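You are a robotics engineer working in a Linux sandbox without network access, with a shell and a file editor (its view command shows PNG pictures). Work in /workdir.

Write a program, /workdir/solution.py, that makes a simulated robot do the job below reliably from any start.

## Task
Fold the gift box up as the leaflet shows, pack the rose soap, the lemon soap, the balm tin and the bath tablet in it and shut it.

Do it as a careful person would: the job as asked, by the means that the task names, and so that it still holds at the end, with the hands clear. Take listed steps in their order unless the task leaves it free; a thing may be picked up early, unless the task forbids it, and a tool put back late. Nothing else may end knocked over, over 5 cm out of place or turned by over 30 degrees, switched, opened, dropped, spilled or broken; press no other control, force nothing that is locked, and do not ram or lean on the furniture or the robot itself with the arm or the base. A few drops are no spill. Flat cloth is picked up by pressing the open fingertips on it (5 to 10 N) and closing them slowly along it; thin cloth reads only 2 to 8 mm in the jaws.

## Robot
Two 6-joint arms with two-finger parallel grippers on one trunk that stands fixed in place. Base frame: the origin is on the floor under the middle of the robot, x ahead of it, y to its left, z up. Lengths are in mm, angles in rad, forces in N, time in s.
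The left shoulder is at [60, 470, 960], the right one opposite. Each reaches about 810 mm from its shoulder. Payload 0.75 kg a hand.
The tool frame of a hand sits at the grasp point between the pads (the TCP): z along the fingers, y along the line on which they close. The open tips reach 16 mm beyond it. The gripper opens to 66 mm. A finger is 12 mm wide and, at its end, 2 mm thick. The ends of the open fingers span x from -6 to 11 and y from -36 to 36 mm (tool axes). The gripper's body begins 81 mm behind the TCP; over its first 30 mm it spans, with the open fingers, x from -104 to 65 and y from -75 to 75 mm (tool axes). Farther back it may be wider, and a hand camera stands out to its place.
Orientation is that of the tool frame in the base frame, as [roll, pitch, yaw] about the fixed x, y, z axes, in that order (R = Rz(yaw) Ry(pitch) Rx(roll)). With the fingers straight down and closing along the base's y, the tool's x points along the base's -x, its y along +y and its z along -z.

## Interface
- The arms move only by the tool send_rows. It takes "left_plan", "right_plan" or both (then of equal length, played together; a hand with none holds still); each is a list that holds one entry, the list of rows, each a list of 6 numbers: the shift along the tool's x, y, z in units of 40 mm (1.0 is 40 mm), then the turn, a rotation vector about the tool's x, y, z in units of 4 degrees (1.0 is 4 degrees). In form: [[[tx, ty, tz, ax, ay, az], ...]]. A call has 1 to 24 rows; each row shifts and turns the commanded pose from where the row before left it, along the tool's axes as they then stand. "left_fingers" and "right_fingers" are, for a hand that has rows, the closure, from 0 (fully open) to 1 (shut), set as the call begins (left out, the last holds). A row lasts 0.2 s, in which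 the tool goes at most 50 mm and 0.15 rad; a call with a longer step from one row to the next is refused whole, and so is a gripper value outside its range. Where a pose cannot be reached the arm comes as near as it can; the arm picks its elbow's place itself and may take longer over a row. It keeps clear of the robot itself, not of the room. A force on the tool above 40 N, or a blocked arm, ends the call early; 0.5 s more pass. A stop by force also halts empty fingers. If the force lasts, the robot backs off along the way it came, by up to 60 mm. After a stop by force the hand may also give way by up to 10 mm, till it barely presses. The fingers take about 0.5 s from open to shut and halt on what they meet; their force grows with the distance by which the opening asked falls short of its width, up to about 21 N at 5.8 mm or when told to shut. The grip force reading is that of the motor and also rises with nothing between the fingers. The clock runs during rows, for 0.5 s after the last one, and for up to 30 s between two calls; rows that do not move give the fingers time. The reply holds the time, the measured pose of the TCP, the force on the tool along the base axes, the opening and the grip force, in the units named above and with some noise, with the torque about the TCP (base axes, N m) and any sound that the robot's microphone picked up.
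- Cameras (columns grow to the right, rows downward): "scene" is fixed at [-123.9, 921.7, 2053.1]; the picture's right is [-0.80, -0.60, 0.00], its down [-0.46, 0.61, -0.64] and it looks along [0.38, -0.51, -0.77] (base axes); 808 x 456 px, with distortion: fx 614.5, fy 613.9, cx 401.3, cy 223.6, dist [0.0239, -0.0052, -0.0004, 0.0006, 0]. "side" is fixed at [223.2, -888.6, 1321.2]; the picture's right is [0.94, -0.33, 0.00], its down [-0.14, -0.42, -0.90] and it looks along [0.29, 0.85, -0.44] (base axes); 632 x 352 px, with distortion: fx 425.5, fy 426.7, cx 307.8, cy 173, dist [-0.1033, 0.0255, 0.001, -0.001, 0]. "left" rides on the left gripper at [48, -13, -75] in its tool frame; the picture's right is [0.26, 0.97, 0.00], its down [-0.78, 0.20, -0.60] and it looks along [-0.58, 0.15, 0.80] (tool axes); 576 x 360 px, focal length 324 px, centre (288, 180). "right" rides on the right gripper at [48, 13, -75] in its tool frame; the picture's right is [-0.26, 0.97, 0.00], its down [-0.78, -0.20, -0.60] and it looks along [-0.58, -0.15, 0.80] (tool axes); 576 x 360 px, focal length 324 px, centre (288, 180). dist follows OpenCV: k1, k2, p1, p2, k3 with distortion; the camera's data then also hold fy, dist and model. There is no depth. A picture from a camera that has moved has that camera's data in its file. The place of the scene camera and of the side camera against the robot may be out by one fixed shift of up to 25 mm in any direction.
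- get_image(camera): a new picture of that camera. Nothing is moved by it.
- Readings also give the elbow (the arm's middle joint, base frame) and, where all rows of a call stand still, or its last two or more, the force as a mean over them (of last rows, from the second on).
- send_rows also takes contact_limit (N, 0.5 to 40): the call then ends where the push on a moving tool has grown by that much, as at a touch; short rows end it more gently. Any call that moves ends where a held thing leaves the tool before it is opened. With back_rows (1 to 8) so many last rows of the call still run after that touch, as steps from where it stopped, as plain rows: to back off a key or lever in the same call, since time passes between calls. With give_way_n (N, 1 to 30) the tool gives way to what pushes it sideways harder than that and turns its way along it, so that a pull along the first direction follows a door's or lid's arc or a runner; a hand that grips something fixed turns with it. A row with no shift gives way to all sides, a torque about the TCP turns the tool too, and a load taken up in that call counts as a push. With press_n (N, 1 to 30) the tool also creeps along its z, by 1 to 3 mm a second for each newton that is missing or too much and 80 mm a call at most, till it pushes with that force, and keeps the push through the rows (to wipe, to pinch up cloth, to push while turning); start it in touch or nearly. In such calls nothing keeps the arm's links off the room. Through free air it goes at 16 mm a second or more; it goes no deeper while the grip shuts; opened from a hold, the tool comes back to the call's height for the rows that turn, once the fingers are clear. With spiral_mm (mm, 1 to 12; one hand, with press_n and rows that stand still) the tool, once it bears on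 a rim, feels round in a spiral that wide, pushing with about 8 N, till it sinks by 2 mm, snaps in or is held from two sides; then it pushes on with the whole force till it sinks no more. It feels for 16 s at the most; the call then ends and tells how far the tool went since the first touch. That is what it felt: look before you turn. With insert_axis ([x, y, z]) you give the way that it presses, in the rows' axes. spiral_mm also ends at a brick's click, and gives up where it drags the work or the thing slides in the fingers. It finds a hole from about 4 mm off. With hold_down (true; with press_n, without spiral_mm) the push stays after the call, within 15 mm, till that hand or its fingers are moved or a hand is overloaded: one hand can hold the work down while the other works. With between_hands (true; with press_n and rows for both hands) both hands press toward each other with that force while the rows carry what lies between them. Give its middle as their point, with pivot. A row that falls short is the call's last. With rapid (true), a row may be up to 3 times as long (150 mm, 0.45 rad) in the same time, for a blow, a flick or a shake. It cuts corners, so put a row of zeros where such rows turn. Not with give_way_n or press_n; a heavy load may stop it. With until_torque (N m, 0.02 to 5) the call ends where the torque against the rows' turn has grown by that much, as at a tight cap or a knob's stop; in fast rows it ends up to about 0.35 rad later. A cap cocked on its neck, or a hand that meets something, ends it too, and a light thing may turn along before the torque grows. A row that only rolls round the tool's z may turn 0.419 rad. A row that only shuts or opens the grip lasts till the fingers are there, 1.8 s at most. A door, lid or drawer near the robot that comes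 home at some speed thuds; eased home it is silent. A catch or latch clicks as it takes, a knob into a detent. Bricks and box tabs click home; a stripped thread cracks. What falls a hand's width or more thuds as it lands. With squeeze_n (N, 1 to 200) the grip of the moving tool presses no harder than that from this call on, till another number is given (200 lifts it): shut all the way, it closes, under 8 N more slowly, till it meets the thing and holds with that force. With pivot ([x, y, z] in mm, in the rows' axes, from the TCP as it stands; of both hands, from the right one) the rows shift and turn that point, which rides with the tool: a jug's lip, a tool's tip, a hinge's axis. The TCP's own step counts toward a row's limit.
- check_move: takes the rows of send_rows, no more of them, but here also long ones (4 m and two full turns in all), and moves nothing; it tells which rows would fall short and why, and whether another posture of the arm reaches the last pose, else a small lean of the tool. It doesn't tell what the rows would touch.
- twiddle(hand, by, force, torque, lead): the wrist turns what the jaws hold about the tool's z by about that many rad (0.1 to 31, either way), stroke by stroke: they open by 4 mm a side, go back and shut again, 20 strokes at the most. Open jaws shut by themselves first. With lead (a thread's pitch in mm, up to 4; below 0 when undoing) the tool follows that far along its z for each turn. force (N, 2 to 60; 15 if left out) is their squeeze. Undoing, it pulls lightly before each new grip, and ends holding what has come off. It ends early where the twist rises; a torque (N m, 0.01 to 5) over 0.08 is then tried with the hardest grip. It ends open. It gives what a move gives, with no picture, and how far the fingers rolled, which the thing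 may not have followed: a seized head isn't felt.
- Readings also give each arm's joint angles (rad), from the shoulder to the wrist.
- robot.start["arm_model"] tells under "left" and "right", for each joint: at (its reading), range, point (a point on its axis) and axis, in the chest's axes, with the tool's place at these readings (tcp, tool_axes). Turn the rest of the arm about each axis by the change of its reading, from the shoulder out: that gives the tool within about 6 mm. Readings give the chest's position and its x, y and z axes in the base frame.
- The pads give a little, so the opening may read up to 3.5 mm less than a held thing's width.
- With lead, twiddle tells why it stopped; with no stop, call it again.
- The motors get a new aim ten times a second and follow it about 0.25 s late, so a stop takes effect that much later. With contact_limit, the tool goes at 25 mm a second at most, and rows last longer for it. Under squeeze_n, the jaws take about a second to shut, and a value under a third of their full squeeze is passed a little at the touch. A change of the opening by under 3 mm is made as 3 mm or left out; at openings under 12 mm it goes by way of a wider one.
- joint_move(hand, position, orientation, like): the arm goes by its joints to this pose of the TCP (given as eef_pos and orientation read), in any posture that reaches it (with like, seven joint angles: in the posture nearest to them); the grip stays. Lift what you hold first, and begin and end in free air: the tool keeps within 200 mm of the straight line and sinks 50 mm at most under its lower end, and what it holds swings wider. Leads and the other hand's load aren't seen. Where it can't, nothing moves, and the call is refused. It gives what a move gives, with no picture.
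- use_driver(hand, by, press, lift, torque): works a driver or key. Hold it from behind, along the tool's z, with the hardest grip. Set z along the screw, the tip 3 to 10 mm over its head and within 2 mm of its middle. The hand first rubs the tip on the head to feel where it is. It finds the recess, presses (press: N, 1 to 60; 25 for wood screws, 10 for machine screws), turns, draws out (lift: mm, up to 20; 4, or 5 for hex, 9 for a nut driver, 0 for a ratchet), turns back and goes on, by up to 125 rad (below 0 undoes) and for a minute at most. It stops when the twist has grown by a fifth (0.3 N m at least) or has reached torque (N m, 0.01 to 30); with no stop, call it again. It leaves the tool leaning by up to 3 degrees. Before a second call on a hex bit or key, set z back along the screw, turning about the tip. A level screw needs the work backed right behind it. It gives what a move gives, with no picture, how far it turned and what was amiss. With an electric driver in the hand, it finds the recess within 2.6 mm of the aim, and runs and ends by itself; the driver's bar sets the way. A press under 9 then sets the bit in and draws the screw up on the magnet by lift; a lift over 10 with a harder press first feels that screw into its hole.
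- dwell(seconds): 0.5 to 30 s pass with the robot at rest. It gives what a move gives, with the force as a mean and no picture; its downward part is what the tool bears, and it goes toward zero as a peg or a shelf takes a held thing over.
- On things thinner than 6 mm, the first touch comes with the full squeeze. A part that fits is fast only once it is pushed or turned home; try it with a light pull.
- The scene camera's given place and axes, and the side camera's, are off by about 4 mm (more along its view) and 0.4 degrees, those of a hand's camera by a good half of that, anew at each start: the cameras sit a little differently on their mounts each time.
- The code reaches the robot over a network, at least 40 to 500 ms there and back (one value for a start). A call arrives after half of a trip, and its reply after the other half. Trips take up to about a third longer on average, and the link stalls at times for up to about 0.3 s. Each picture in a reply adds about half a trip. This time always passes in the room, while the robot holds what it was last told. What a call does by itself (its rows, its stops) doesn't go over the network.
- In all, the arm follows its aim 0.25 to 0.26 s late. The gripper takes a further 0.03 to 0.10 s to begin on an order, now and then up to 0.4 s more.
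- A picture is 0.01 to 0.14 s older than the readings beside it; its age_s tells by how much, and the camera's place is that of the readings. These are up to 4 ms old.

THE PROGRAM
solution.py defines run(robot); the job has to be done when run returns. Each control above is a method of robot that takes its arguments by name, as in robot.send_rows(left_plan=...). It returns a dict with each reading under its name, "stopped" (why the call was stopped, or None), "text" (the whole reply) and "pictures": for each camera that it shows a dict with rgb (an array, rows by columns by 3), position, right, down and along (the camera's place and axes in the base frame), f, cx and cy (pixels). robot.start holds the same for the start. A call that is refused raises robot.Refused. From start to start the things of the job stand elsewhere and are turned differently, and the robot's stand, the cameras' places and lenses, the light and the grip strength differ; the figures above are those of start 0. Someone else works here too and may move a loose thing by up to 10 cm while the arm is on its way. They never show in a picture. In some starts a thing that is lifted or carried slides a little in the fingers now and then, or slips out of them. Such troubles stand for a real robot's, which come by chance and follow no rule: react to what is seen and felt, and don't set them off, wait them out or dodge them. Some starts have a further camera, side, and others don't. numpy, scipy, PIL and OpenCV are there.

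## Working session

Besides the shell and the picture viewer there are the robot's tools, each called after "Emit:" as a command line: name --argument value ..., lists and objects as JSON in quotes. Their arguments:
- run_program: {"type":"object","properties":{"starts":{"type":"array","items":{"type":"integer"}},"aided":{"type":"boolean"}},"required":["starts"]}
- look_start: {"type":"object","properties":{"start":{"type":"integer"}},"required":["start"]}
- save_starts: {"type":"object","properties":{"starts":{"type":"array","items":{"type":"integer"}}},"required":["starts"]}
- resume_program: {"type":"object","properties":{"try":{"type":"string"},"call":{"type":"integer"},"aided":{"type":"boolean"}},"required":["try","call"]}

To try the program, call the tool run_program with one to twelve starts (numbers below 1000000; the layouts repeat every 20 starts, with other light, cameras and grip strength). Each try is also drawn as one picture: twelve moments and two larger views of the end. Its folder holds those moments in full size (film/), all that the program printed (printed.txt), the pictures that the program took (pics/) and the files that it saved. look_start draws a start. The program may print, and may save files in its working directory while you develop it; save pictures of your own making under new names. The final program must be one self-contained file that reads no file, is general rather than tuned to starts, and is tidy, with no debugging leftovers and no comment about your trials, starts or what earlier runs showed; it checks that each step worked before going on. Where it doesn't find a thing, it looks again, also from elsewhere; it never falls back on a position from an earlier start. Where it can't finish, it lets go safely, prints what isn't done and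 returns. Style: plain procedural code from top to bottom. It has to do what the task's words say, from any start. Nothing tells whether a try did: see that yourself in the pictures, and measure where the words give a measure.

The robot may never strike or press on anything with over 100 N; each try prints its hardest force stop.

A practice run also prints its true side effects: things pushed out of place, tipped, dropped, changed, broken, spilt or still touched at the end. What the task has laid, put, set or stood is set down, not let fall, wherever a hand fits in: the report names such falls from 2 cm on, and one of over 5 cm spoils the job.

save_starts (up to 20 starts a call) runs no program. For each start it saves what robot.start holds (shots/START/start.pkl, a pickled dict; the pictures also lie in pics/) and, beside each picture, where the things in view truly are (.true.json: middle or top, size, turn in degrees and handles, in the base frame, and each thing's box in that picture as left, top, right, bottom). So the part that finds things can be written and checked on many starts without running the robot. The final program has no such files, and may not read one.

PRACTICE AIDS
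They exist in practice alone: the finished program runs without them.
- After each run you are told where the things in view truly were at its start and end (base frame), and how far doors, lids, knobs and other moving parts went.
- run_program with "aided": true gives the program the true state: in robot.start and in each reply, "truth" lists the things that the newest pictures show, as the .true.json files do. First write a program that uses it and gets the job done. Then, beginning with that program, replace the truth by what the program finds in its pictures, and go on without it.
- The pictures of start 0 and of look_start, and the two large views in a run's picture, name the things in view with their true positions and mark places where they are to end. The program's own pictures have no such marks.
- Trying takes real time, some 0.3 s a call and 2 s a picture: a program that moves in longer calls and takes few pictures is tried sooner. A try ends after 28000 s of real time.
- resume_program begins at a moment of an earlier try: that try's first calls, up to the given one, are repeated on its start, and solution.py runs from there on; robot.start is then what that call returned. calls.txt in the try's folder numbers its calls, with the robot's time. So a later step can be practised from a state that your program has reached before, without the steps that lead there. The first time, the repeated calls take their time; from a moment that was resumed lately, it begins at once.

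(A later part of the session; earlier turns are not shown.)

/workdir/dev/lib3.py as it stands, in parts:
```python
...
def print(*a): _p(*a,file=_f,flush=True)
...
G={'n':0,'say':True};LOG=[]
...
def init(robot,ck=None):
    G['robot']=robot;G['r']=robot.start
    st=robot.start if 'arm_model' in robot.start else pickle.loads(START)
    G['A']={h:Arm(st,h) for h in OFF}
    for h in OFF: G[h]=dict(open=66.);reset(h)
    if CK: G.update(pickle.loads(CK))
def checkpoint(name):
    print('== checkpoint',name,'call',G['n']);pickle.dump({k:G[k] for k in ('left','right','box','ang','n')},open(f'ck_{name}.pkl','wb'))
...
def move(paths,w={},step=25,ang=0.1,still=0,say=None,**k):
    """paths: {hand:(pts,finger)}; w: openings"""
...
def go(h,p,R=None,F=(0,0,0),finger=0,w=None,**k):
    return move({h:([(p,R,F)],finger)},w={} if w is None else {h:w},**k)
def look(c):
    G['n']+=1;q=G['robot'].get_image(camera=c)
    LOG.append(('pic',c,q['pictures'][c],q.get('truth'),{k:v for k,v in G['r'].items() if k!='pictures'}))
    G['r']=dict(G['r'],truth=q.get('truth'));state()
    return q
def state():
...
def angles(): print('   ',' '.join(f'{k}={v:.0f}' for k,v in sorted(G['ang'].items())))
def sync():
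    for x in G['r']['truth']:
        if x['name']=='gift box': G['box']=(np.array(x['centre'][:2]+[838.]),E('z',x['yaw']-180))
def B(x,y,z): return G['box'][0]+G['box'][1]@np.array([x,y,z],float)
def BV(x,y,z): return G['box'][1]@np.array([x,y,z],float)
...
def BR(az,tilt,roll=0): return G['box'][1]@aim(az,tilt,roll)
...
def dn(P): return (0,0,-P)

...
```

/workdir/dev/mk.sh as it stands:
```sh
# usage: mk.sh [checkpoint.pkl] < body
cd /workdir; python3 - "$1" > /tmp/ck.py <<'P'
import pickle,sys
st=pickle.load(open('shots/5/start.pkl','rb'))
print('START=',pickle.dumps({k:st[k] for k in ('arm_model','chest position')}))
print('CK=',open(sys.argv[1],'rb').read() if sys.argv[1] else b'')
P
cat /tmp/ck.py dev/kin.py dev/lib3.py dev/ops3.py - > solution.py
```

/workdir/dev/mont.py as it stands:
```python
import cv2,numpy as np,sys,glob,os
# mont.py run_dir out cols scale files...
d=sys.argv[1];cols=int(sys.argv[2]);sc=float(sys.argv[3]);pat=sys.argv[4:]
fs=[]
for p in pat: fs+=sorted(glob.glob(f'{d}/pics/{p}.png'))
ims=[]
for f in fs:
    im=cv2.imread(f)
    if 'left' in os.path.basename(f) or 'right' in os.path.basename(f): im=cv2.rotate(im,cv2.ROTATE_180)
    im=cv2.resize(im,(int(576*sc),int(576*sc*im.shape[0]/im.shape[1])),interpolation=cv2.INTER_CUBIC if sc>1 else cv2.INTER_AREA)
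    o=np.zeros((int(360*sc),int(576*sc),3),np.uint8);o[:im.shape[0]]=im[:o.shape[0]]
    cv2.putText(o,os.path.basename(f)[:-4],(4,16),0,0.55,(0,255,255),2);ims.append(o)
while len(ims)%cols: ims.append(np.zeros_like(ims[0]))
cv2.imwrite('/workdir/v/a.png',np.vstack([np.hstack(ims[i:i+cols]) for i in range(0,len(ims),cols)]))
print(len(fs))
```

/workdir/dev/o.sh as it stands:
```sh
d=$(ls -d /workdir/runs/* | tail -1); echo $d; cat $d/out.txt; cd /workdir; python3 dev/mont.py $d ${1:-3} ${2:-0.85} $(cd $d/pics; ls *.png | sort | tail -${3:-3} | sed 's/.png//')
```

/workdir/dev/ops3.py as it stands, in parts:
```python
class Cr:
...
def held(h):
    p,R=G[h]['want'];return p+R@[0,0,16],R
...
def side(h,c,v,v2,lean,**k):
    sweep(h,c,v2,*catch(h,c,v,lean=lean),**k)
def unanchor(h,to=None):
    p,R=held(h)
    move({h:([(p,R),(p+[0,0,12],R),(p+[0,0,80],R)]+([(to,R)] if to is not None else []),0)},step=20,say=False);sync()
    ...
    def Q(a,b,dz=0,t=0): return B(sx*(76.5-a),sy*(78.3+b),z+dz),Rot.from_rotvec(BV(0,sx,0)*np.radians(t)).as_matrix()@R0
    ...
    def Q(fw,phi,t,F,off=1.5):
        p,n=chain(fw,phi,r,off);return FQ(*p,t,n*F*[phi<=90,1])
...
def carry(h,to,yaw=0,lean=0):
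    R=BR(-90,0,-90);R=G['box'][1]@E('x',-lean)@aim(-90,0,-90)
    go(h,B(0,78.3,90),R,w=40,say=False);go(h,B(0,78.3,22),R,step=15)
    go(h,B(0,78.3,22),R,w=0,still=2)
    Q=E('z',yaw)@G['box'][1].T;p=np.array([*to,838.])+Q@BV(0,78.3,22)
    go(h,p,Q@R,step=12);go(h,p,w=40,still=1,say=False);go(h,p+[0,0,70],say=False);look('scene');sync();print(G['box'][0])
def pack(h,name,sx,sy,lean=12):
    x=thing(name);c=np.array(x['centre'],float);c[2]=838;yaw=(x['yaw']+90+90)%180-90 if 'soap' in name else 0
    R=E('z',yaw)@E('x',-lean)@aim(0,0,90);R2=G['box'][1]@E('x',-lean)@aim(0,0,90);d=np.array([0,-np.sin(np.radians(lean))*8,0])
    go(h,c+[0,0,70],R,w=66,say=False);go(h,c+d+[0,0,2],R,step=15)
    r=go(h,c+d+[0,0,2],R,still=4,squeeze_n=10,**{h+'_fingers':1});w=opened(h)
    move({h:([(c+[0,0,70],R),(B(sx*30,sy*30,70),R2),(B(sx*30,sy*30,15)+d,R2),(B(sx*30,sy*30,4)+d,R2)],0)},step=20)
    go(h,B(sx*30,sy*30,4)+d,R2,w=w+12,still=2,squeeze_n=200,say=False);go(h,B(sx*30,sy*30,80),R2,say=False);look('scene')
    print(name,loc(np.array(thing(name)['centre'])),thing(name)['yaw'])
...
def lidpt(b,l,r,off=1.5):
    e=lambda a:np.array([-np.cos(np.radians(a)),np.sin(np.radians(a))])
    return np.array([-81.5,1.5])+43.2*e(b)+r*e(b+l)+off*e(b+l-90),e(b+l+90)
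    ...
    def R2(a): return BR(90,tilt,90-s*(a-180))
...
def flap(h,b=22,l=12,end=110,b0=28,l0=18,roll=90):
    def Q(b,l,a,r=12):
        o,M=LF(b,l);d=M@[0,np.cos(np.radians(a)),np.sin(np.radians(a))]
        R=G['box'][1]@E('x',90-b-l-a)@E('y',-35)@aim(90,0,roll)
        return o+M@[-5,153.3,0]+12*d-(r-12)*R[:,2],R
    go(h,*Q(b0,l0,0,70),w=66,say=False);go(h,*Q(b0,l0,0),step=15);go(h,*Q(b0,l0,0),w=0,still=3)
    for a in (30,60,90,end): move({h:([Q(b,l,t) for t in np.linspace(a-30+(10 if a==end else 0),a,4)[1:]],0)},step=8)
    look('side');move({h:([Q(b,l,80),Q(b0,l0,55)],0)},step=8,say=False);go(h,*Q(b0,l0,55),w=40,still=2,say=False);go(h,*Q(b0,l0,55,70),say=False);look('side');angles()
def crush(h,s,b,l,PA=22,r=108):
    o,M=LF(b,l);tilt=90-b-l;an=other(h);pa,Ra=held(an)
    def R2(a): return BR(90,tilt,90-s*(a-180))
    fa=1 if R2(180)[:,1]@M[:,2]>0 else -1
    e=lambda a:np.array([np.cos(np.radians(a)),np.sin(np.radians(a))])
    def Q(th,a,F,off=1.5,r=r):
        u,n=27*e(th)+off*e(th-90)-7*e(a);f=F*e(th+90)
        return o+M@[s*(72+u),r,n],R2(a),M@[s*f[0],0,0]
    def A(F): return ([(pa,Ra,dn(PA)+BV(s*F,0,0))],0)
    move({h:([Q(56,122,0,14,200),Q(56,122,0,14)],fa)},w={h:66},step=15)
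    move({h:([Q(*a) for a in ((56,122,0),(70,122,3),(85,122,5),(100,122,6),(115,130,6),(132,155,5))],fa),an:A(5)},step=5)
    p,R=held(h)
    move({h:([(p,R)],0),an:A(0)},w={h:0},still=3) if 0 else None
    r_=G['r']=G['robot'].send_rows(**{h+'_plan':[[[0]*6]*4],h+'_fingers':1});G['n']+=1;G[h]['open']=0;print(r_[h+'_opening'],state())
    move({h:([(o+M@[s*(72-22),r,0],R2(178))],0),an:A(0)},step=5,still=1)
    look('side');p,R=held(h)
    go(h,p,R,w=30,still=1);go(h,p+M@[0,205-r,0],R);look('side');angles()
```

Emit:
resume_program --try "068_start5" --call 190 --aided true

```text
start 5: the program ran to its end; ended at 397 s after 22 calls; force stops 0; side effects: guest box is still touched; picture: runs/070_start5/film.png
truly, at the start (base frame, mm): gift box middle [410.0, -100.0, 839.0], turned 180.0 degrees; rose soap middle [441.0, 216.0, 847.0], turned -105.0 degrees; gift box inside top [410.0, -102.0, 841.0], turned 180.0 degrees; lemon soap middle [341.0, 139.0, 847.0], turned -80.0 degrees; balm tin middle [426.0, 142.0, 847.0], turned -7.0 degrees; bath tablet middle [355.0, 224.0, 847.0], turned -4.0 degrees; gift box right front ear middle [312.0, 5.0, 839.0], turned to -0.0 degrees (shut 90.0, open 0.0); gift box right side middle [312.0, -100.0, 839.0], turned to 0.0 degrees (shut 90.0, open 0.0); gift box front wall middle [410.0, 3.0, 839.0], turned to -0.0 degrees (shut 90.0, open 0.0); gift box wall top middle [410.0, 28.0, 839.0], turned to 0.0 degrees (shut 90.0, open 0.0); gift box inner wall middle [410.0, 52.0, 839.0], turned to 0.0 degrees (shut 90.0, open 0.0); gift box right back ear middle [312.0, -203.0, 839.0], turned to 0.0 degrees (shut 90.0, open 0.0); UV steriliser start button middle [543.0, 300.0, 868.0], slid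 to -0.0 (shut 0.0, open 2.0); gift box back wall middle [410.0, -204.0, 839.0], turned to -0.0 degrees (shut 90.0, open 0.0); gift box left front ear middle [508.0, 5.0, 839.0], turned to -0.0 degrees (shut 90.0, open 0.0); gift box left side middle [508.0, -100.0, 839.0], turned to 0.0 degrees (shut 90.0, open 0.0)
truly, at the end (base frame, mm): gift box middle [383.0, -77.0, 839.0], turned -170.0 degrees; rose soap middle [441.0, 216.0, 847.0], turned -105.0 degrees; gift box inside top [384.0, -78.0, 841.0], turned -170.0 degrees; lemon soap middle [341.0, 139.0, 847.0], turned -80.0 degrees; balm tin middle [426.0, 142.0, 847.0], turned -7.0 degrees; bath tablet middle [355.0, 224.0, 847.0], turned -4.0 degrees; gift box inner wall middle [371.0, -3.0, 862.0], turned to 98.9 degrees (shut 90.0, open 0.0); gift box lid flap middle [420.0, -293.0, 989.0], turned to 54.0 degrees (shut 90.0, open 0.0); gift box front wall middle [370.0, 4.0, 861.0], turned to 89.4 degrees (shut 90.0, open 0.0); gift box wall top middle [370.0, 1.0, 883.0], turned to 80.0 degrees (shut 90.0, open 0.0); gift box right side middle [307.0, -90.0, 861.0], turned to 88.5 degrees (shut 90.0, open 0.0); gift box left side middle [459.0, -64.0, 861.0], turned to 88.5 degrees (shut 90.0, open 0.0); gift box right back ear middle [345.0, -164.0, 861.0], turned to 87.7 degrees (shut 90.0, open 0.0); gift box left back ear middle [448.0, -144.0, 861.0], turned to 91.3 degrees (shut 90.0, open 0.0); gift box back wall middle [400.0, -176.0, 849.0], turned to 26.4 degrees (shut 90.0, open 0.0); gift box right lid wing middle [339.0, -248.0, 929.0], turned to 87.0 degrees (shut 90.0, open 0.0)
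truly, parts that move: gift box right front ear turns from 90 (shut) to 0 (open) degrees: -0 at the start, -0 to -0 on the way, -0 at the end; gift box right side turns from 90 (shut) to 0 (open) degrees: 0 at the start, 0 to 88.5 on the way, 88.5 at the end; gift box front wall turns from 90 (shut) to 0 (open) degrees: -0 at the start, -0 to 89.4 on the way, 89.4 at the end; gift box wall top turns from 90 (shut) to 0 (open) degrees: 0 at the start, 0 to 80 on the way, 80 at the end; gift box inner wall turns from 90 (shut) to 0 (open) degrees: 0 at the start, 0 to 98.9 on the way, 98.9 at the end; gift box right back ear turns from 90 (shut) to 0 (open) degrees: 0 at the start, 0 to 87.7 on the way, 87.7 at the end; UV steriliser start button slides from 0 (shut) to 2 (open) mm: -0 at the start, -0 to -0 on the way, -0 at the end; gift box back wall turns from 90 (shut) to 0 (open) degrees: -0 at the start, -0 to 29.3 on the way, 26.4 at the end
```

```bash
cd /workdir; sh dev/o.sh 2 0.9 4
```

```text
/workdir/runs/070_start5
r [ 102 -191  104] e[-2  3 -3] F[1 0 2] o66  | 383,-76 y10 
r [  61 -184  110] e[-5  3 -4] F[-2  0  1] o66 l [0 0 3] e[-3  1 -3] F[-8  1 24] o50  | 383,-76 y10 llw=70 l=18 lf=-8 
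7.3 | 383,-76 y10 llw=64 l=24 lf=10 
r [  50 -197   97] e[-6  2 -4] F[-4 -2 -1] o2 l [0 0 3] e[-2  1 -3] F[ 1  1 31] o50  | 383,-76 y10 l=21 lf=3 
r [  50 -197   97] e[-3  2 -3] F[ 0  0 -1] o30  | 383,-77 y10 
r [  50 -267  165] e[ 0  1 -3] F[ 0  0 -3] o30  | 383,-77 y10 bw=24 
    bw=24 fw=90 iw=100 l=21 lbe=92 lf=3 lfe=90 llw=64 ls=90 rbe=88 rfe=90 rlw=88 rs=90 wt=80
== checkpoint wing2 call 200
r [  -5 -234  141] e[-3  2 -5] F[-3 -1  0] o66  | 383,-77 y10 
r [  -5 -234  141] e[-1  3 -5] F[-2  0  0] o2  | 383,-77 y10 lf=1 
r [  -5 -254  114] e[-2  3 -3] F[3 1 0] o2  | 383,-77 y10 lf=28 l=19 
r [  -5 -248  115] e[-1  2 -3] F[-2 -1  0] o2  | 383,-77 y10 lf=57 l=21 
r [  -5 -242  113] e[ 0  1 -2] F[-3 -2  1] o2  | 383,-77 y10 lf=87 
r [  -5 -239  110] e[0 1 0] F[-4 -3  2] o2  | 383,-77 y10 lf=107 
    bw=26 fw=90 iw=100 l=21 lbe=92 lf=54 lfe=90 llw=64 ls=90 rbe=88 rfe=90 rlw=88 rs=90 wt=80
== checkpoint flap call 212
4
```

```bash
cd /workdir; python3 - <<'E'
s=open('dev/ops3.py').read()
i=s.index("    move({h:([Q(56,122,0,14,200),Q(56,122,0,14)],fa)},w={h:66},step=15)")
s=s[:i].replace("27*e(th)+off*e(th-90)-7*e(a)","29*e(th)+off*e(th-90)-8*e(a)")+'''    move({h:([Q(56,118,0,14,200),Q(56,118,0,14)],fa)},w={h:66},step=15)
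    move({h:([Q(*a) for a in ((56,118,0),(70,118,3),(85,118,5),(100,118,6),(118,122,6))],fa),an:A(5)},step=5)
    def grip(c,n=4,**k):
        r_=G['r']=G['robot'].send_rows(**{h+'_plan':[[[0]*6]*n],h+'_fingers':c},**k);G['n']+=1;G[h]['open']=66*(1-c);print(r_[h+'_opening'],r_[h+'_wrist_force'],state())
    grip(1,5,squeeze_n=10)
    move({h:([(o+M@[s*(72-30),r,2],R2(150)),(o+M@[s*(72-25),r,2],R2(178))],0),an:A(0)},step=5,still=1)
    grip(1,3,squeeze_n=200)
    look('side');p,R=held(h)
    go(h,p,R,w=30,still=1);go(h,p+M@[0,205-r,0],R);look('side');angles()
'''
open('dev/ops3.py','w').write(s)
E
sh dev/mk.sh runs/068_start5/ck_twist1.pkl <<'E'
def run(robot):
    init(robot);look('scene');sync()
    crush('right',1,28,18,r=114);checkpoint('wing2');sync()
    flap('right');checkpoint('flap')
E
```

```text
(no output)
```

Emit:
resume_program --try "068_start5" --call 190 --aided true

```text
start 5: the program ran to its end; ended at 403 s after 23 calls; force stops 0; side effects: guest box is still touched; picture: runs/071_start5/film.png
truly, at the start (base frame, mm): gift box middle [410.0, -100.0, 839.0], turned 180.0 degrees; rose soap middle [441.0, 216.0, 847.0], turned -105.0 degrees; gift box inside top [410.0, -102.0, 841.0], turned 180.0 degrees; lemon soap middle [341.0, 139.0, 847.0], turned -80.0 degrees; balm tin middle [426.0, 142.0, 847.0], turned -7.0 degrees; bath tablet middle [355.0, 224.0, 847.0], turned -4.0 degrees; gift box right front ear middle [312.0, 5.0, 839.0], turned to -0.0 degrees (shut 90.0, open 0.0); gift box right side middle [312.0, -100.0, 839.0], turned to 0.0 degrees (shut 90.0, open 0.0); gift box front wall middle [410.0, 3.0, 839.0], turned to -0.0 degrees (shut 90.0, open 0.0); gift box wall top middle [410.0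, 28.0, 839.0], turned to 0.0 degrees (shut 90.0, open 0.0); gift box inner wall middle [410.0, 52.0, 839.0], turned to 0.0 degrees (shut 90.0, open 0.0); gift box right back ear middle [312.0, -203.0, 839.0], turned to 0.0 degrees (shut 90.0, open 0.0); UV steriliser start button middle [543.0, 300.0, 868.0], slid to -0.0 (shut 0.0, open 2.0); gift box back wall middle [410.0, -204.0, 839.0], turned to -0.0 degrees (shut 90.0, open 0.0); gift box left front ear middle [508.0, 5.0, 839.0], turned to -0.0 degrees (shut 90.0, open 0.0); gift box left side middle [508.0, -100.0, 839.0], turned to 0.0 degrees (shut 90.0, open 0.0)
truly, at the end (base frame, mm): gift box middle [380.0, -80.0, 839.0], turned -174.0 degrees; rose soap middle [441.0, 216.0, 847.0], turned -105.0 degrees; gift box inside top [381.0, -81.0, 841.0], turned -174.0 degrees; lemon soap middle [341.0, 139.0, 847.0], turned -80.0 degrees; balm tin middle [426.0, 142.0, 847.0], turned -7.0 degrees; bath tablet middle [355.0, 224.0, 847.0], turned -4.0 degrees; gift box inner wall middle [372.0, -5.0, 862.0], turned to 98.9 degrees (shut 90.0, open 0.0); gift box lid flap middle [404.0, -298.0, 988.0], turned to 54.2 degrees (shut 90.0, open 0.0); gift box front wall middle [371.0, 2.0, 861.0], turned to 89.4 degrees (shut 90.0, open 0.0); gift box wall top middle [372.0, -1.0, 883.0], turned to 80.0 degrees (shut 90.0, open 0.0); gift box right side middle [304.0, -88.0, 861.0], turned to 88.5 degrees (shut 90.0, open 0.0); gift box left side middle [457.0, -71.0, 861.0], turned to 88.5 degrees (shut 90.0, open 0.0); gift box right back ear middle [337.0, -164.0, 861.0], turned to 87.6 degrees (shut 90.0, open 0.0); gift box left back ear middle [441.0, -151.0, 861.0], turned to 91.3 degrees (shut 90.0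, open 0.0); gift box back wall middle [391.0, -180.0, 849.0], turned to 25.6 degrees (shut 90.0, open 0.0); gift box right lid wing middle [325.0, -248.0, 928.0], turned to 86.9 degrees (shut 90.0, open 0.0)
truly, parts that move: gift box right front ear turns from 90 (shut) to 0 (open) degrees: -0 at the start, -0 to -0 on the way, -0 at the end; gift box right side turns from 90 (shut) to 0 (open) degrees: 0 at the start, 0 to 88.5 on the way, 88.5 at the end; gift box front wall turns from 90 (shut) to 0 (open) degrees: -0 at the start, -0 to 89.4 on the way, 89.4 at the end; gift box wall top turns from 90 (shut) to 0 (open) degrees: 0 at the start, 0 to 80 on the way, 80 at the end; gift box inner wall turns from 90 (shut) to 0 (open) degrees: 0 at the start, 0 to 98.9 on the way, 98.9 at the end; gift box right back ear turns from 90 (shut) to 0 (open) degrees: 0 at the start, 0 to 87.7 on the way, 87.6 at the end; UV steriliser start button slides from 0 (shut) to 2 (open) mm: -0 at the start, -0 to -0 on the way, -0 at the end; gift box back wall turns from 90 (shut) to 0 (open) degrees: -0 at the start, -0 to 29.3 on the way, 25.6 at the end
```

```bash
cd /workdir; sh dev/o.sh 2 0.9 4
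```

```text
/workdir/runs/071_start5
r [ 104 -192  110] e[-2  3 -4] F[1 0 2] o66  | 383,-76 y10 l=18 
r [  64 -185  117] e[-1  2 -3] F[12  2  1] o66 l [0 0 3] e[-4  1 -3] F[-8  1 25] o50  | 383,-77 y9 llw=122 lf=-7 l=22 
33.8 [5.3, 2.6, -0.8] | 380,-80 y6 llw=132 lf=14 l=27 
r [  47 -197  105] e[-3 -1 -5] F[-5 -4  2] o11 l [0 0 3] e[-5  0 -3] F[ 1  1 26] o51  | 380,-80 y6 llw=159 lf=2 
7.6 [-6.1, -1.6, 1.5] | 380,-80 y6 llw=167 
r [  47 -197  105] e[-1 -1 -4] F[-2  1  0] o30  | 380,-80 y6 llw=128 l=20 
r [  47 -261  171] e[-1  2 -4] F[ 1  1 -2] o30  | 380,-80 y6 
    bw=29 fw=90 iw=100 l=20 lbe=92 lf=2 lfe=90 llw=128 ls=90 rbe=88 rfe=90 rlw=88 rs=90 wt=80
== checkpoint wing2 call 201
r [  -5 -234  141] e[-3  1 -6] F[-3  0  1] o66  | 380,-80 y6 l=15 
r [  -5 -234  141] e[-2  2 -5] F[-2 -2  0] o2  | 380,-80 y6 l=18 
r [  -5 -254  114] e[-2  4 -3] F[0 2 1] o2  | 380,-80 y6 lf=27 
r [  -5 -248  115] e[-1  2 -3] F[-3 -1  0] o2  | 380,-80 y6 lf=57 l=21 
r [  -5 -242  113] e[-1  0 -2] F[-3 -3  1] o2  | 380,-80 y6 lf=88 
r [  -5 -239  110] e[0 1 0] F[-4 -4  2] o2  | 380,-80 y6 lf=107 l=24 
    bw=26 fw=90 iw=100 l=22 lbe=92 lf=54 lfe=90 llw=128 ls=90 rbe=88 rfe=90 rlw=88 rs=90 wt=80
== checkpoint flap call 213
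4
```

```bash
cd /workdir; cat >> dev/ops3.py <<'E'
def grip(h,w,n=4,**k):
    r=G['r']=G['robot'].send_rows(**{h+'_plan':[[[0]*6]*n],h+'_fingers':float(1-w/66)},**k);G['n']+=1;G[h]['open']=w;print(r[h+'_opening'],r[h+'_wrist_force'],state())
def RQ(b,l,r=75,off=1.5,F=0,t=50):
    p,n=lidpt(b,l,r,off);c=np.interp(b+l,(130,150),(1,0));a=np.radians(t);d=np.array([np.cos(a),np.sin(a)])
    return B(0,*(p-c*5.5*d+(1-c)*8.5*d)),BR(90,t,0),BV(0,*(n*F))
def raise_lid(b0=26,l0=22):
    RL=BR(-90,45,-90)
    go('left',B(0,130,70),RL,w=0,say=False);go('left',B(0,87,18),RL,step=15)
    go('right',B(0,-300,150),BR(90,50,0),w=50,say=False)
    move({'right':([(B(0,-260,85),None),RQ(b0,l0,85,14),RQ(b0,l0,85)],0)},step=15)
    move({'right':([RQ(40,28,82,F=1),RQ(55,34,78,F=1.5),RQ(70,40,F=2)],0)},step=8);look('side');angles()
    move({'right':([RQ(82,44,F=2),RQ(90,48,F=2.5)],0)},step=6);look('side');angles()
    move({'right':([RQ(91,57,F=3)],0)},step=6);look('side');angles()
def LQ(l,r,pad,off=1.5,F=(0,0),b=88):
    p,n=lidpt(b,l,r,off);e=180-b-l;t=np.array([-n[1],n[0]])
    return B(0,p[0],p[1]-4),BR(-90,pad-90-e,-90),BV(0,*(n*F[0]+t*F[1]))
def tuck():
    h='left'
    go(h,B(0,150,60),BR(-90,45,-90),say=False)
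    move({h:([(B(0,140,170),None),LQ(57,135,160,25)],-1)},w={h:66},step=20)
    move({h:([LQ(57,135,160),LQ(65,135,150,F=(1.5,0))],-1)},step=6);look('side');angles()
    R=BR(90,60,0)
    move({'right':([RQ(90,57,60,15),(B(0,-105,70),R),(B(0,-100,34),R),(B(0,-86,34),R)],0)},step=10);look('side');angles();checkpoint('handover')
    move({h:([LQ(67,135,115,F=(1.5,0))],-1)},step=6);go(h,*LQ(67,135,115,F=(1.5,0)),finger=-1,w=47,still=1);look('side');angles()
    for r,F in ((122,5),(110,9),(102,12)):
        move({h:([LQ(67,r,115,F=(1.5,-F))],-1),'right':([(B(0,-86,34),R,BV(0,F*.9,F*.2))],0)},step=4);angles()
    look('side')
    for l in (76,83):
        move({h:([LQ(l,102,115,F=(2,-11))],-1),'right':([(B(0,-86,34),R,BV(0,10,0))],0)},step=4);look('side');angles()
    checkpoint('in')
    move({h:([LQ(83,115,115,F=(2,-4)),LQ(83,132,115,F=(3,0))],-1),'right':([(B(0,-86,34),R,BV(0,2,0))],0)},step=4);look('side');angles()
    move({h:([LQ(92,132,115,F=(10,0))],-1)},step=4,still=1);look('side');angles()
    move({h:([LQ(90,132,115,4),LQ(90,132,115,70)],-1),'right':([(B(0,-120,60),R)],0)},step=8,still=3);look('side');angles()
E
sh dev/mk.sh runs/071_start5/ck_flap.pkl <<'E'
def run(robot):
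    init(robot);look('scene');sync();unanchor('left')
    raise_lid();checkpoint('raised');sync()
    tuck()
E
```

```text
(no output)
```

Emit:
resume_program --try "071_start5" --call 213 --aided true

```text
start 5: the program ran to its end; ended at 457 s after 35 calls; force stops 0; side effects: none; picture: runs/072_start5/film.png
truly, at the start (base frame, mm): gift box middle [410.0, -100.0, 839.0], turned 180.0 degrees; rose soap middle [441.0, 216.0, 847.0], turned -105.0 degrees; gift box inside top [410.0, -102.0, 841.0], turned 180.0 degrees; lemon soap middle [341.0, 139.0, 847.0], turned -80.0 degrees; balm tin middle [426.0, 142.0, 847.0], turned -7.0 degrees; bath tablet middle [355.0, 224.0, 847.0], turned -4.0 degrees; gift box right front ear middle [312.0, 5.0, 839.0], turned to -0.0 degrees (shut 90.0, open 0.0); gift box right side middle [312.0, -100.0, 839.0], turned to 0.0 degrees (shut 90.0, open 0.0); gift box front wall middle [410.0, 3.0, 839.0], turned to -0.0 degrees (shut 90.0, open 0.0); gift box wall top middle [410.0, 28.0, 839.0], turned to 0.0 degrees (shut 90.0, open 0.0); gift box inner wall middle [410.0, 52.0, 839.0], turned to 0.0 degrees (shut 90.0, open 0.0); gift box right back ear middle [312.0, -203.0, 839.0], turned to 0.0 degrees (shut 90.0, open 0.0); UV steriliser start button middle [543.0, 300.0, 868.0], slid to -0.0 (shut 0.0, open 2.0); gift box back wall middle [410.0, -204.0, 839.0], turned to -0.0 degrees (shut 90.0, open 0.0); gift box left front ear middle [508.0, 5.0, 839.0], turned to -0.0 degrees (shut 90.0, open 0.0); gift box left side middle [508.0, -100.0, 839.0], turned to 0.0 degrees (shut 90.0, open 0.0)
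truly, at the end (base frame, mm): gift box middle [383.0, 27.0, 839.0], turned -174.0 degrees; rose soap middle [441.0, 216.0, 847.0], turned -105.0 degrees; lemon soap middle [341.0, 139.0, 847.0], turned -80.0 degrees; balm tin middle [426.0, 142.0, 847.0], turned -7.0 degrees; bath tablet middle [355.0, 224.0, 847.0], turned -4.0 degrees; gift box lid middle [398.0, -112.0, 941.0], turned to 23.2 degrees (shut 90.0, open 0.0); gift box wall top middle [375.0, 106.0, 883.0], turned to 80.0 degrees (shut 90.0, open 0.0); gift box left side middle [460.0, 35.0, 861.0], turned to 88.5 degrees (shut 90.0, open 0.0); gift box left lid wing middle [468.0, -91.0, 950.0], turned to 90.6 degrees (shut 90.0, open 0.0); gift box left back ear middle [444.0, -44.0, 862.0], turned to 91.6 degrees (shut 90.0, open 0.0); gift box right lid wing middle [324.0, -106.0, 950.0], turned to 86.8 degrees (shut 90.0, open 0.0); gift box right side middle [307.0, 19.0, 861.0], turned to 88.5 degrees (shut 90.0, open 0.0); gift box back wall middle [393.0, -69.0, 855.0], turned to 44.9 degrees (shut 90.0, open 0.0); gift box right back ear middle [339.0, -57.0, 862.0], turned to 87.8 degrees (shut 90.0, open 0.0); gift box inner wall middle [375.0, 102.0, 862.0], turned to 98.9 degrees (shut 90.0, open 0.0); gift box lid flap middle [400.0, -132.0, 1026.0], turned to 54.2 degrees (shut 90.0, open 0.0)
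truly, parts that move: gift box right front ear turns from 90 (shut) to 0 (open) degrees: -0 at the start, -0 to -0 on the way, -0 at the end; gift box right side turns from 90 (shut) to 0 (open) degrees: 0 at the start, 0 to 88.5 on the way, 88.5 at the end; gift box front wall turns from 90 (shut) to 0 (open) degrees: -0 at the start, -0 to 90.6 on the way, 89.4 at the end; gift box wall top turns from 90 (shut) to 0 (open) degrees: 0 at the start, 0 to 80 on the way, 80 at the end; gift box inner wall turns from 90 (shut) to 0 (open) degrees: 0 at the start, 0 to 98.9 on the way, 98.9 at the end; gift box right back ear turns from 90 (shut) to 0 (open) degrees: 0 at the start, 0 to 151.2 on the way, 87.8 at the end; UV steriliser start button slides from 0 (shut) to 2 (open) mm: -0 at the start, -0 to -0 on the way, -0 at the end; gift box back wall turns from 90 (shut) to 0 (open) degrees: -0 at the start, -0 to 92.7 on the way, 44.9 at the end
```

```bash
cd /workdir; sh dev/o.sh 3 0.8 12
```

```text
/workdir/runs/072_start5
l [ 0 87 18] e[-2  1 -5] F[-1  3  1] o0  | 380,-80 y6 
r [   0 -182   78] e[-3  1 -4] F[ 0  1 -4] o50  | 380,-80 y6 bw=30 
r [  0 -76 109] e[-4  0 -6] F[-3 -4  2] o50  | 381,-80 y7 t21 bw=74 l=25 
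    bw=74 fw=90 iw=100 l=25 lbe=92 lf=54 lfe=90 llw=91 ls=90 rbe=88 rfe=90 rlw=88 rs=90 wt=80
!! None ['heard: click, click']
r [  0 -27  96] e[ 16 -24  -3] F[ -4 -22  10] o50  | 396,-65 y5 t18 bw=92 rbe=119 lbe=119 
    bw=92 fw=90 iw=100 l=25 lbe=119 lf=54 lfe=90 llw=91 ls=90 rbe=119 rfe=90 rlw=88 rs=90 wt=80
r [  0 -13  91] e[ 25 -36  -4] F[ -6 -32  15] o50  | 401,-61 y6 t16 rbe=151 lbe=152 
    bw=92 fw=90 iw=100 l=25 lbe=152 lf=54 lfe=90 llw=91 ls=90 rbe=151 rfe=90 rlw=88 rs=90 wt=80
== checkpoint raised call 225
l [  0  13 139] e[-4  0 -4] F[-2  4 -1] o66  | 383,26 y6 bw=57 
l [  0  37 103] e[-1  0 -4] F[ 3 -4  0] o66  | 383,27 y6 rbe=88 
    bw=57 fw=90 iw=100 l=25 lbe=93 lf=54 lfe=90 llw=91 ls=90 rbe=88 rfe=90 rlw=88 rs=90 wt=80
r [  0 -86  34] e[-4  1 -5] F[-2 -2  1] o50  | 383,27 y6 l=23 bw=45 
    bw=45 fw=90 iw=100 l=23 lbe=93 lf=54 lfe=90 llw=91 ls=90 rbe=88 rfe=90 rlw=88 rs=90 wt=80
== checkpoint handover call 231
l [ 0 39 99] e[ 0 -1 -4] F[-4  6 -1] o66  | 383,27 y6 
IK miss left [-0.  38.7 99.1] 2.2 [ 54.5  63.6   4.5   0.  111.9  60.4]
l [ 0 39 99] e[-1  2 -4] F[-1  3  0] o47  | 383,27 y6 
    bw=45 fw=90 iw=100 l=23 lbe=93 lf=54 lfe=90 llw=91 ls=90 rbe=88 rfe=90 rlw=88 rs=90 wt=80
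IK miss left [ 0.  26.9 93.6] 11.7 [ 55.   57.1  19.2   0.  103.7  61. ]
l [ 0 27 94] e[-17   0 -15] F[-2  4 -1] o47 r [  0 -86  34] e[-13  14  -2] F[-3 -1  0] o50  | 383,27 y6 
    bw=45 fw=90 iw=100 l=23 lbe=93 lf=54 lfe=90 llw=91 ls=90 rbe=88 rfe=90 rlw=88 rs=90 wt=80
IK miss left [-0.  16.1 88.5] 19.2 [ 55.6  57.8  19.2   0.  103.   61.5]
l [ 0 16 89] e[-31  -1 -16] F[-2  5  0] o47 r [  0 -86  34] e[-19  22  -1] F[-1 -1  0] o50  | 383,27 y6 
    bw=45 fw=90 iw=100 l=23 lbe=93 lf=54 lfe=90 llw=91 ls=90 rbe=88 rfe=90 rlw=88 rs=90 wt=80
l [ 0  9 85] e[-41  -2 -32] F[ 4 -6  0] o47 r [  0 -86  34] e[-26  29   0] F[-2 -1  0] o50  | 383,27 y6 
    bw=45 fw=90 iw=100 l=23 lbe=93 lf=54 lfe=90 llw=91 ls=90 rbe=88 rfe=90 rlw=88 rs=90 wt=80
l [ 0 15 70] e[-29 -24  -2] F[ 4 -8  0] o47 r [  0 -86  34] e[-26  30   0] F[0 0 0] o50  | 383,27 y6 
    bw=45 fw=90 iw=100 l=23 lbe=93 lf=54 lfe=90 llw=91 ls=90 rbe=88 rfe=90 rlw=88 rs=90 wt=80
l [ 0 18 58] e[-29 -24   1] F[ 3 -6  0] o47 r [  0 -86  34] e[-26  29   0] F[0 1 1] o50  | 383,27 y6 
    bw=45 fw=90 iw=100 l=23 lbe=93 lf=54 lfe=90 llw=91 ls=90 rbe=88 rfe=90 rlw=88 rs=90 wt=80
== checkpoint in call 242
l [ 0 47 63] e[-2  2 -7] F[ 3 -4  0] o47 r [  0 -86  34] e[-9 11 -3] F[-2  0  1] o50  | 383,27 y6 
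    bw=45 fw=90 iw=100 l=23 lbe=93 lf=54 lfe=90 llw=91 ls=90 rbe=88 rfe=90 rlw=88 rs=90 wt=80
l [ 0 49 42] e[ -8   9 -24] F[ 3 -3  0] o47  | 383,27 y6 
    bw=45 fw=90 iw=100 l=23 lbe=93 lf=54 lfe=90 llw=91 ls=90 rbe=88 rfe=90 rlw=88 rs=90 wt=80
l [  0  46 115] e[-2  1 -2] F[ 0  0 -1] o47 r [   0 -120   60] e[-4  2 -4] F[ 4  0 -2] o50  | 383,27 y6 
    bw=45 fw=90 iw=100 l=23 lbe=93 lf=54 lfe=90 llw=91 ls=90 rbe=88 rfe=90 rlw=88 rs=90 wt=80
12
```

View /workdir/v/a.png

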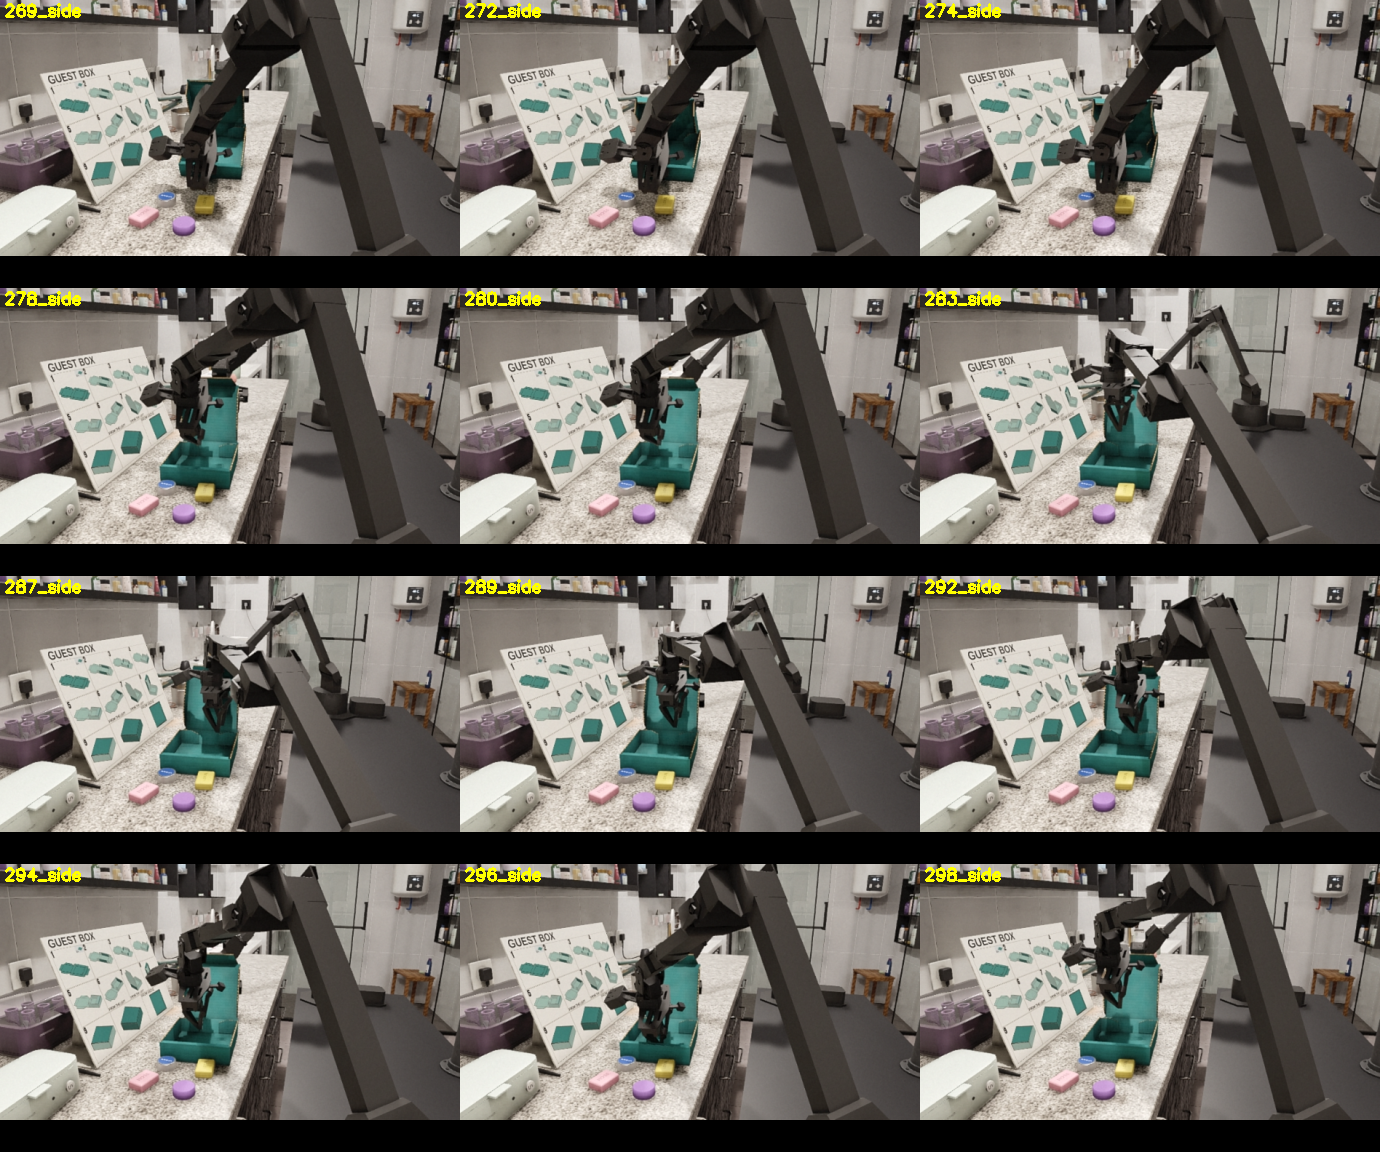

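```bash
cd /workdir; ls runs/072*/film; grep -n "" runs/072*/calls.txt | sed -n 212,228p | cut -c1-260; python3 - <<'E'
import cv2,numpy as np,glob
fs=sorted(glob.glob('/workdir/runs/072*/pics/*side.png'))
print(fs)
ims=[cv2.resize(cv2.imread(f)[70:280,190:400],None,fx=2.2,fy=2.2,interpolation=cv2.INTER_CUBIC) for f in fs if any(k in f for k in('269','272','274'))]
cv2.imwrite('v/a.png',np.hstack(ims))
E
```

```text
00_359s.png
01_379s.png
02_379s.png
03_400s.png
04_400s.png
05_403s.png
06_403s.png
07_424s.png
08_424s.png
09_447s.png
10_447s.png
11_457s.png
212:212 402.3 s send_rows
213:213 402.5 s get_image
214:214 402.7 s get_image
215:215 405.2 s send_rows
216:216 409.1 s send_rows
217:217 410.7 s send_rows
218:218 414.8 s send_rows
219:219 417.9 s send_rows
220:220 421.6 s send_rows
221:221 421.7 s get_image
222:222 424.3 s send_rows
223:223 424.4 s get_image
224:224 425.7 s send_rows
225:225 425.8 s get_image
226:226 427.4 s send_rows
227:227 430.6 s send_rows
228:228 432.9 s send_rows
['/workdir/runs/072_start5/pics/261_side.png', '/workdir/runs/072_start5/pics/269_side.png', '/workdir/runs/072_start5/pics/272_side.png', '/workdir/runs/072_start5/pics/274_side.png', '/workdir/runs/072_start5/pics/278_side.png', '/workdir/runs/072_start5/pics/280_side.png', '/workdir/runs/072_start5/pics/283_side.png', '/workdir/runs/072_start5/pics/287_side.png', '/workdir/runs/072_start5/pics/289_side.png', '/workdir/runs/072_start5/pics/292_side.png', '/workdir/runs/072_start5/pics/294_side.png', '/workdir/runs/072_start5/pics/296_side.png', '/workdir/runs/072_start5/pics/298_side.png']
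```

View /workdir/v/a.png

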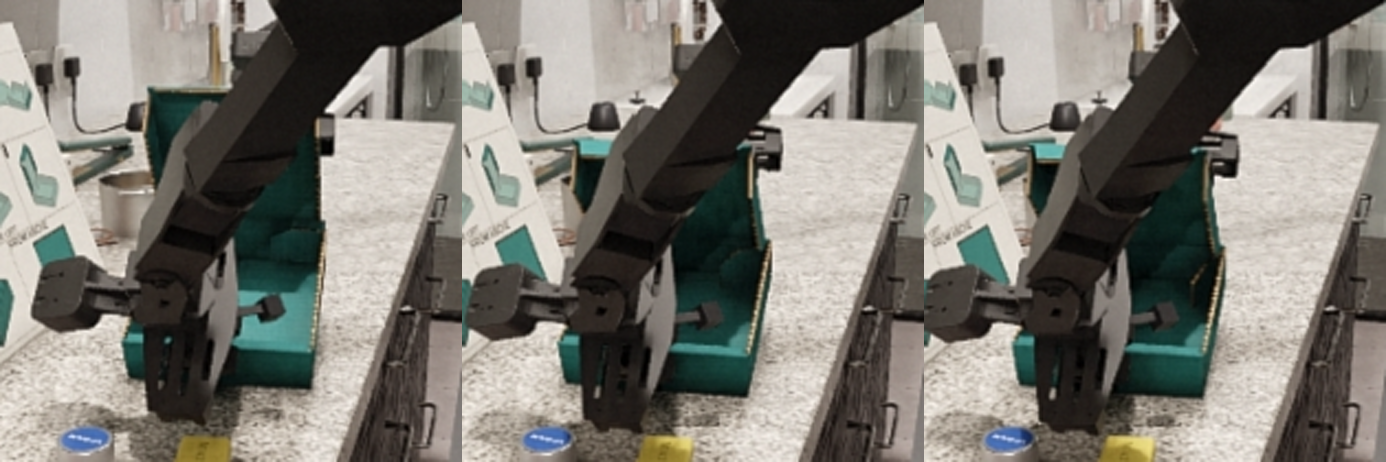

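```bash
cd /workdir; python3 - <<'E'
s=open('dev/ops3.py').read()
s=s.replace("""    RL=BR(-90,45,-90)
    go('left',B(0,130,70),RL,w=0,say=False);go('left',B(0,87,18),RL,step=15)
""","""    RL=BR(-90,45,0)
    go('left',B(0,90,90),RL,w=50,say=False);move({'left':([(B(0,79,52),RL),(B(0,79,42),RL,dn(14))],0)},step=8)
""")
s=s.replace("""    go(h,B(0,150,60),BR(-90,45,-90),say=False)
""","""    go('right',*RQ(90,58)[:2],dn(3.5),say=False)
    move({h:([(B(0,79,46),None),(B(0,110,65),None),(B(0,160,110),None)],0)},step=15);look('side');angles();sync()
""")
open('dev/ops3.py','w').write(s)
E
sh dev/mk.sh runs/071_start5/ck_flap.pkl <<'E'
def run(robot):
    init(robot);look('scene');sync();unanchor('left');G['say']=False
    go('right',B(0,-350,200),BR(90,40,0),w=50)
    carry('left',(383,0))
    for n,sx,sy in (('lemon soap',-1,-1),('balm tin',1,-1),('bath tablet',-1,1),('rose soap',1,1)): pack('left',n,sx,sy)
    sync();checkpoint('packed');G['say']=True
    raise_lid();checkpoint('raised');sync()
    tuck()
E
```

```text
(no output)
```

Emit:
resume_program --try "071_start5" --call 213 --aided true

```text
start 5: the program ran to its end; ended at 539 s after 73 calls; force stops 0; side effects: none; picture: runs/073_start5/film.png
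truly, at the start (base frame, mm): gift box middle [410.0, -100.0, 839.0], turned 180.0 degrees; rose soap middle [441.0, 216.0, 847.0], turned -105.0 degrees; gift box inside top [410.0, -102.0, 841.0], turned 180.0 degrees; lemon soap middle [341.0, 139.0, 847.0], turned -80.0 degrees; balm tin middle [426.0, 142.0, 847.0], turned -7.0 degrees; bath tablet middle [355.0, 224.0, 847.0], turned -4.0 degrees; gift box right front ear middle [312.0, 5.0, 839.0], turned to -0.0 degrees (shut 90.0, open 0.0); gift box right side middle [312.0, -100.0, 839.0], turned to 0.0 degrees (shut 90.0, open 0.0); gift box front wall middle [410.0, 3.0, 839.0], turned to -0.0 degrees (shut 90.0, open 0.0); gift box wall top middle [410.0, 28.0, 839.0], turned to 0.0 degrees (shut 90.0, open 0.0); gift box inner wall middle [410.0, 52.0, 839.0], turned to 0.0 degrees (shut 90.0, open 0.0); gift box right back ear middle [312.0, -203.0, 839.0], turned to 0.0 degrees (shut 90.0, open 0.0); UV steriliser start button middle [543.0, 300.0, 868.0], slid to -0.0 (shut 0.0, open 2.0); gift box back wall middle [410.0, -204.0, 839.0], turned to -0.0 degrees (shut 90.0, open 0.0); gift box left front ear middle [508.0, 5.0, 839.0], turned to -0.0 degrees (shut 90.0, open 0.0); gift box left side middle [508.0, -100.0, 839.0], turned to 0.0 degrees (shut 90.0, open 0.0)
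truly, at the end (base frame, mm): gift box middle [373.0, -4.0, 839.0], turned -179.0 degrees; gift box back wall middle [375.0, -86.0, 861.0], turned to 86.9 degrees (shut 90.0, open 0.0); gift box wall top middle [372.0, 75.0, 883.0], turned to 80.2 degrees (shut 90.0, open 0.0); gift box left back ear middle [427.0, -81.0, 861.0], turned to 89.3 degrees (shut 90.0, open 0.0); gift box right back ear middle [322.0, -83.0, 861.0], turned to 89.3 degrees (shut 90.0, open 0.0); gift box lid flap middle [372.0, 67.0, 868.0], turned to 87.1 degrees (shut 90.0, open 0.0); gift box inner wall middle [372.0, 71.0, 862.0], turned to 98.7 degrees (shut 90.0, open 0.0); gift box front wall middle [372.0, 78.0, 861.0], turned to 89.4 degrees (shut 90.0, open 0.0); gift box lid middle [373.0, -11.0, 884.0], turned to 92.2 degrees (shut 90.0, open 0.0); gift box left lid wing middle [446.0, -7.0, 867.0], turned to 88.5 degrees (shut 90.0, open 0.0); gift box left side middle [450.0, -2.0, 861.0], turned to 89.4 degrees (shut 90.0, open 0.0); gift box right lid wing middle [301.0, -9.0, 867.0], turned to 87.4 degrees (shut 90.0, open 0.0); gift box right side middle [297.0, -5.0, 861.0], turned to 89.4 degrees (shut 90.0, open 0.0); gift box leaflet middle [636.0, -16.0, 977.0], turned -90.0 degrees; UV steriliser start button middle [543.0, 300.0, 868.0], slid to -0.0 (shut 0.0, open 2.0); spectacles middle [630.0, -300.0, 848.0], turned -90.0 degrees
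truly, parts that move: gift box right front ear turns from 90 (shut) to 0 (open) degrees: -0 at the start, -0 to -0 on the way, -0 at the end; gift box right side turns from 90 (shut) to 0 (open) degrees: 0 at the start, 0 to 89.4 on the way, 89.4 at the end; gift box front wall turns from 90 (shut) to 0 (open) degrees: -0 at the start, -0 to 90.6 on the way, 89.4 at the end; gift box wall top turns from 90 (shut) to 0 (open) degrees: 0 at the start, 0 to 80.4 on the way, 80.2 at the end; gift box inner wall turns from 90 (shut) to 0 (open) degrees: 0 at the start, 0 to 100.1 on the way, 98.7 at the end; gift box right back ear turns from 90 (shut) to 0 (open) degrees: 0 at the start, 0 to 90.7 on the way, 89.3 at the end; UV steriliser start button slides from 0 (shut) to 2 (open) mm: -0 at the start, -0 to -0 on the way, -0 at the end; gift box back wall turns from 90 (shut) to 0 (open) degrees: -0 at the start, -0 to 90.6 on the way, 86.9 at the end
```

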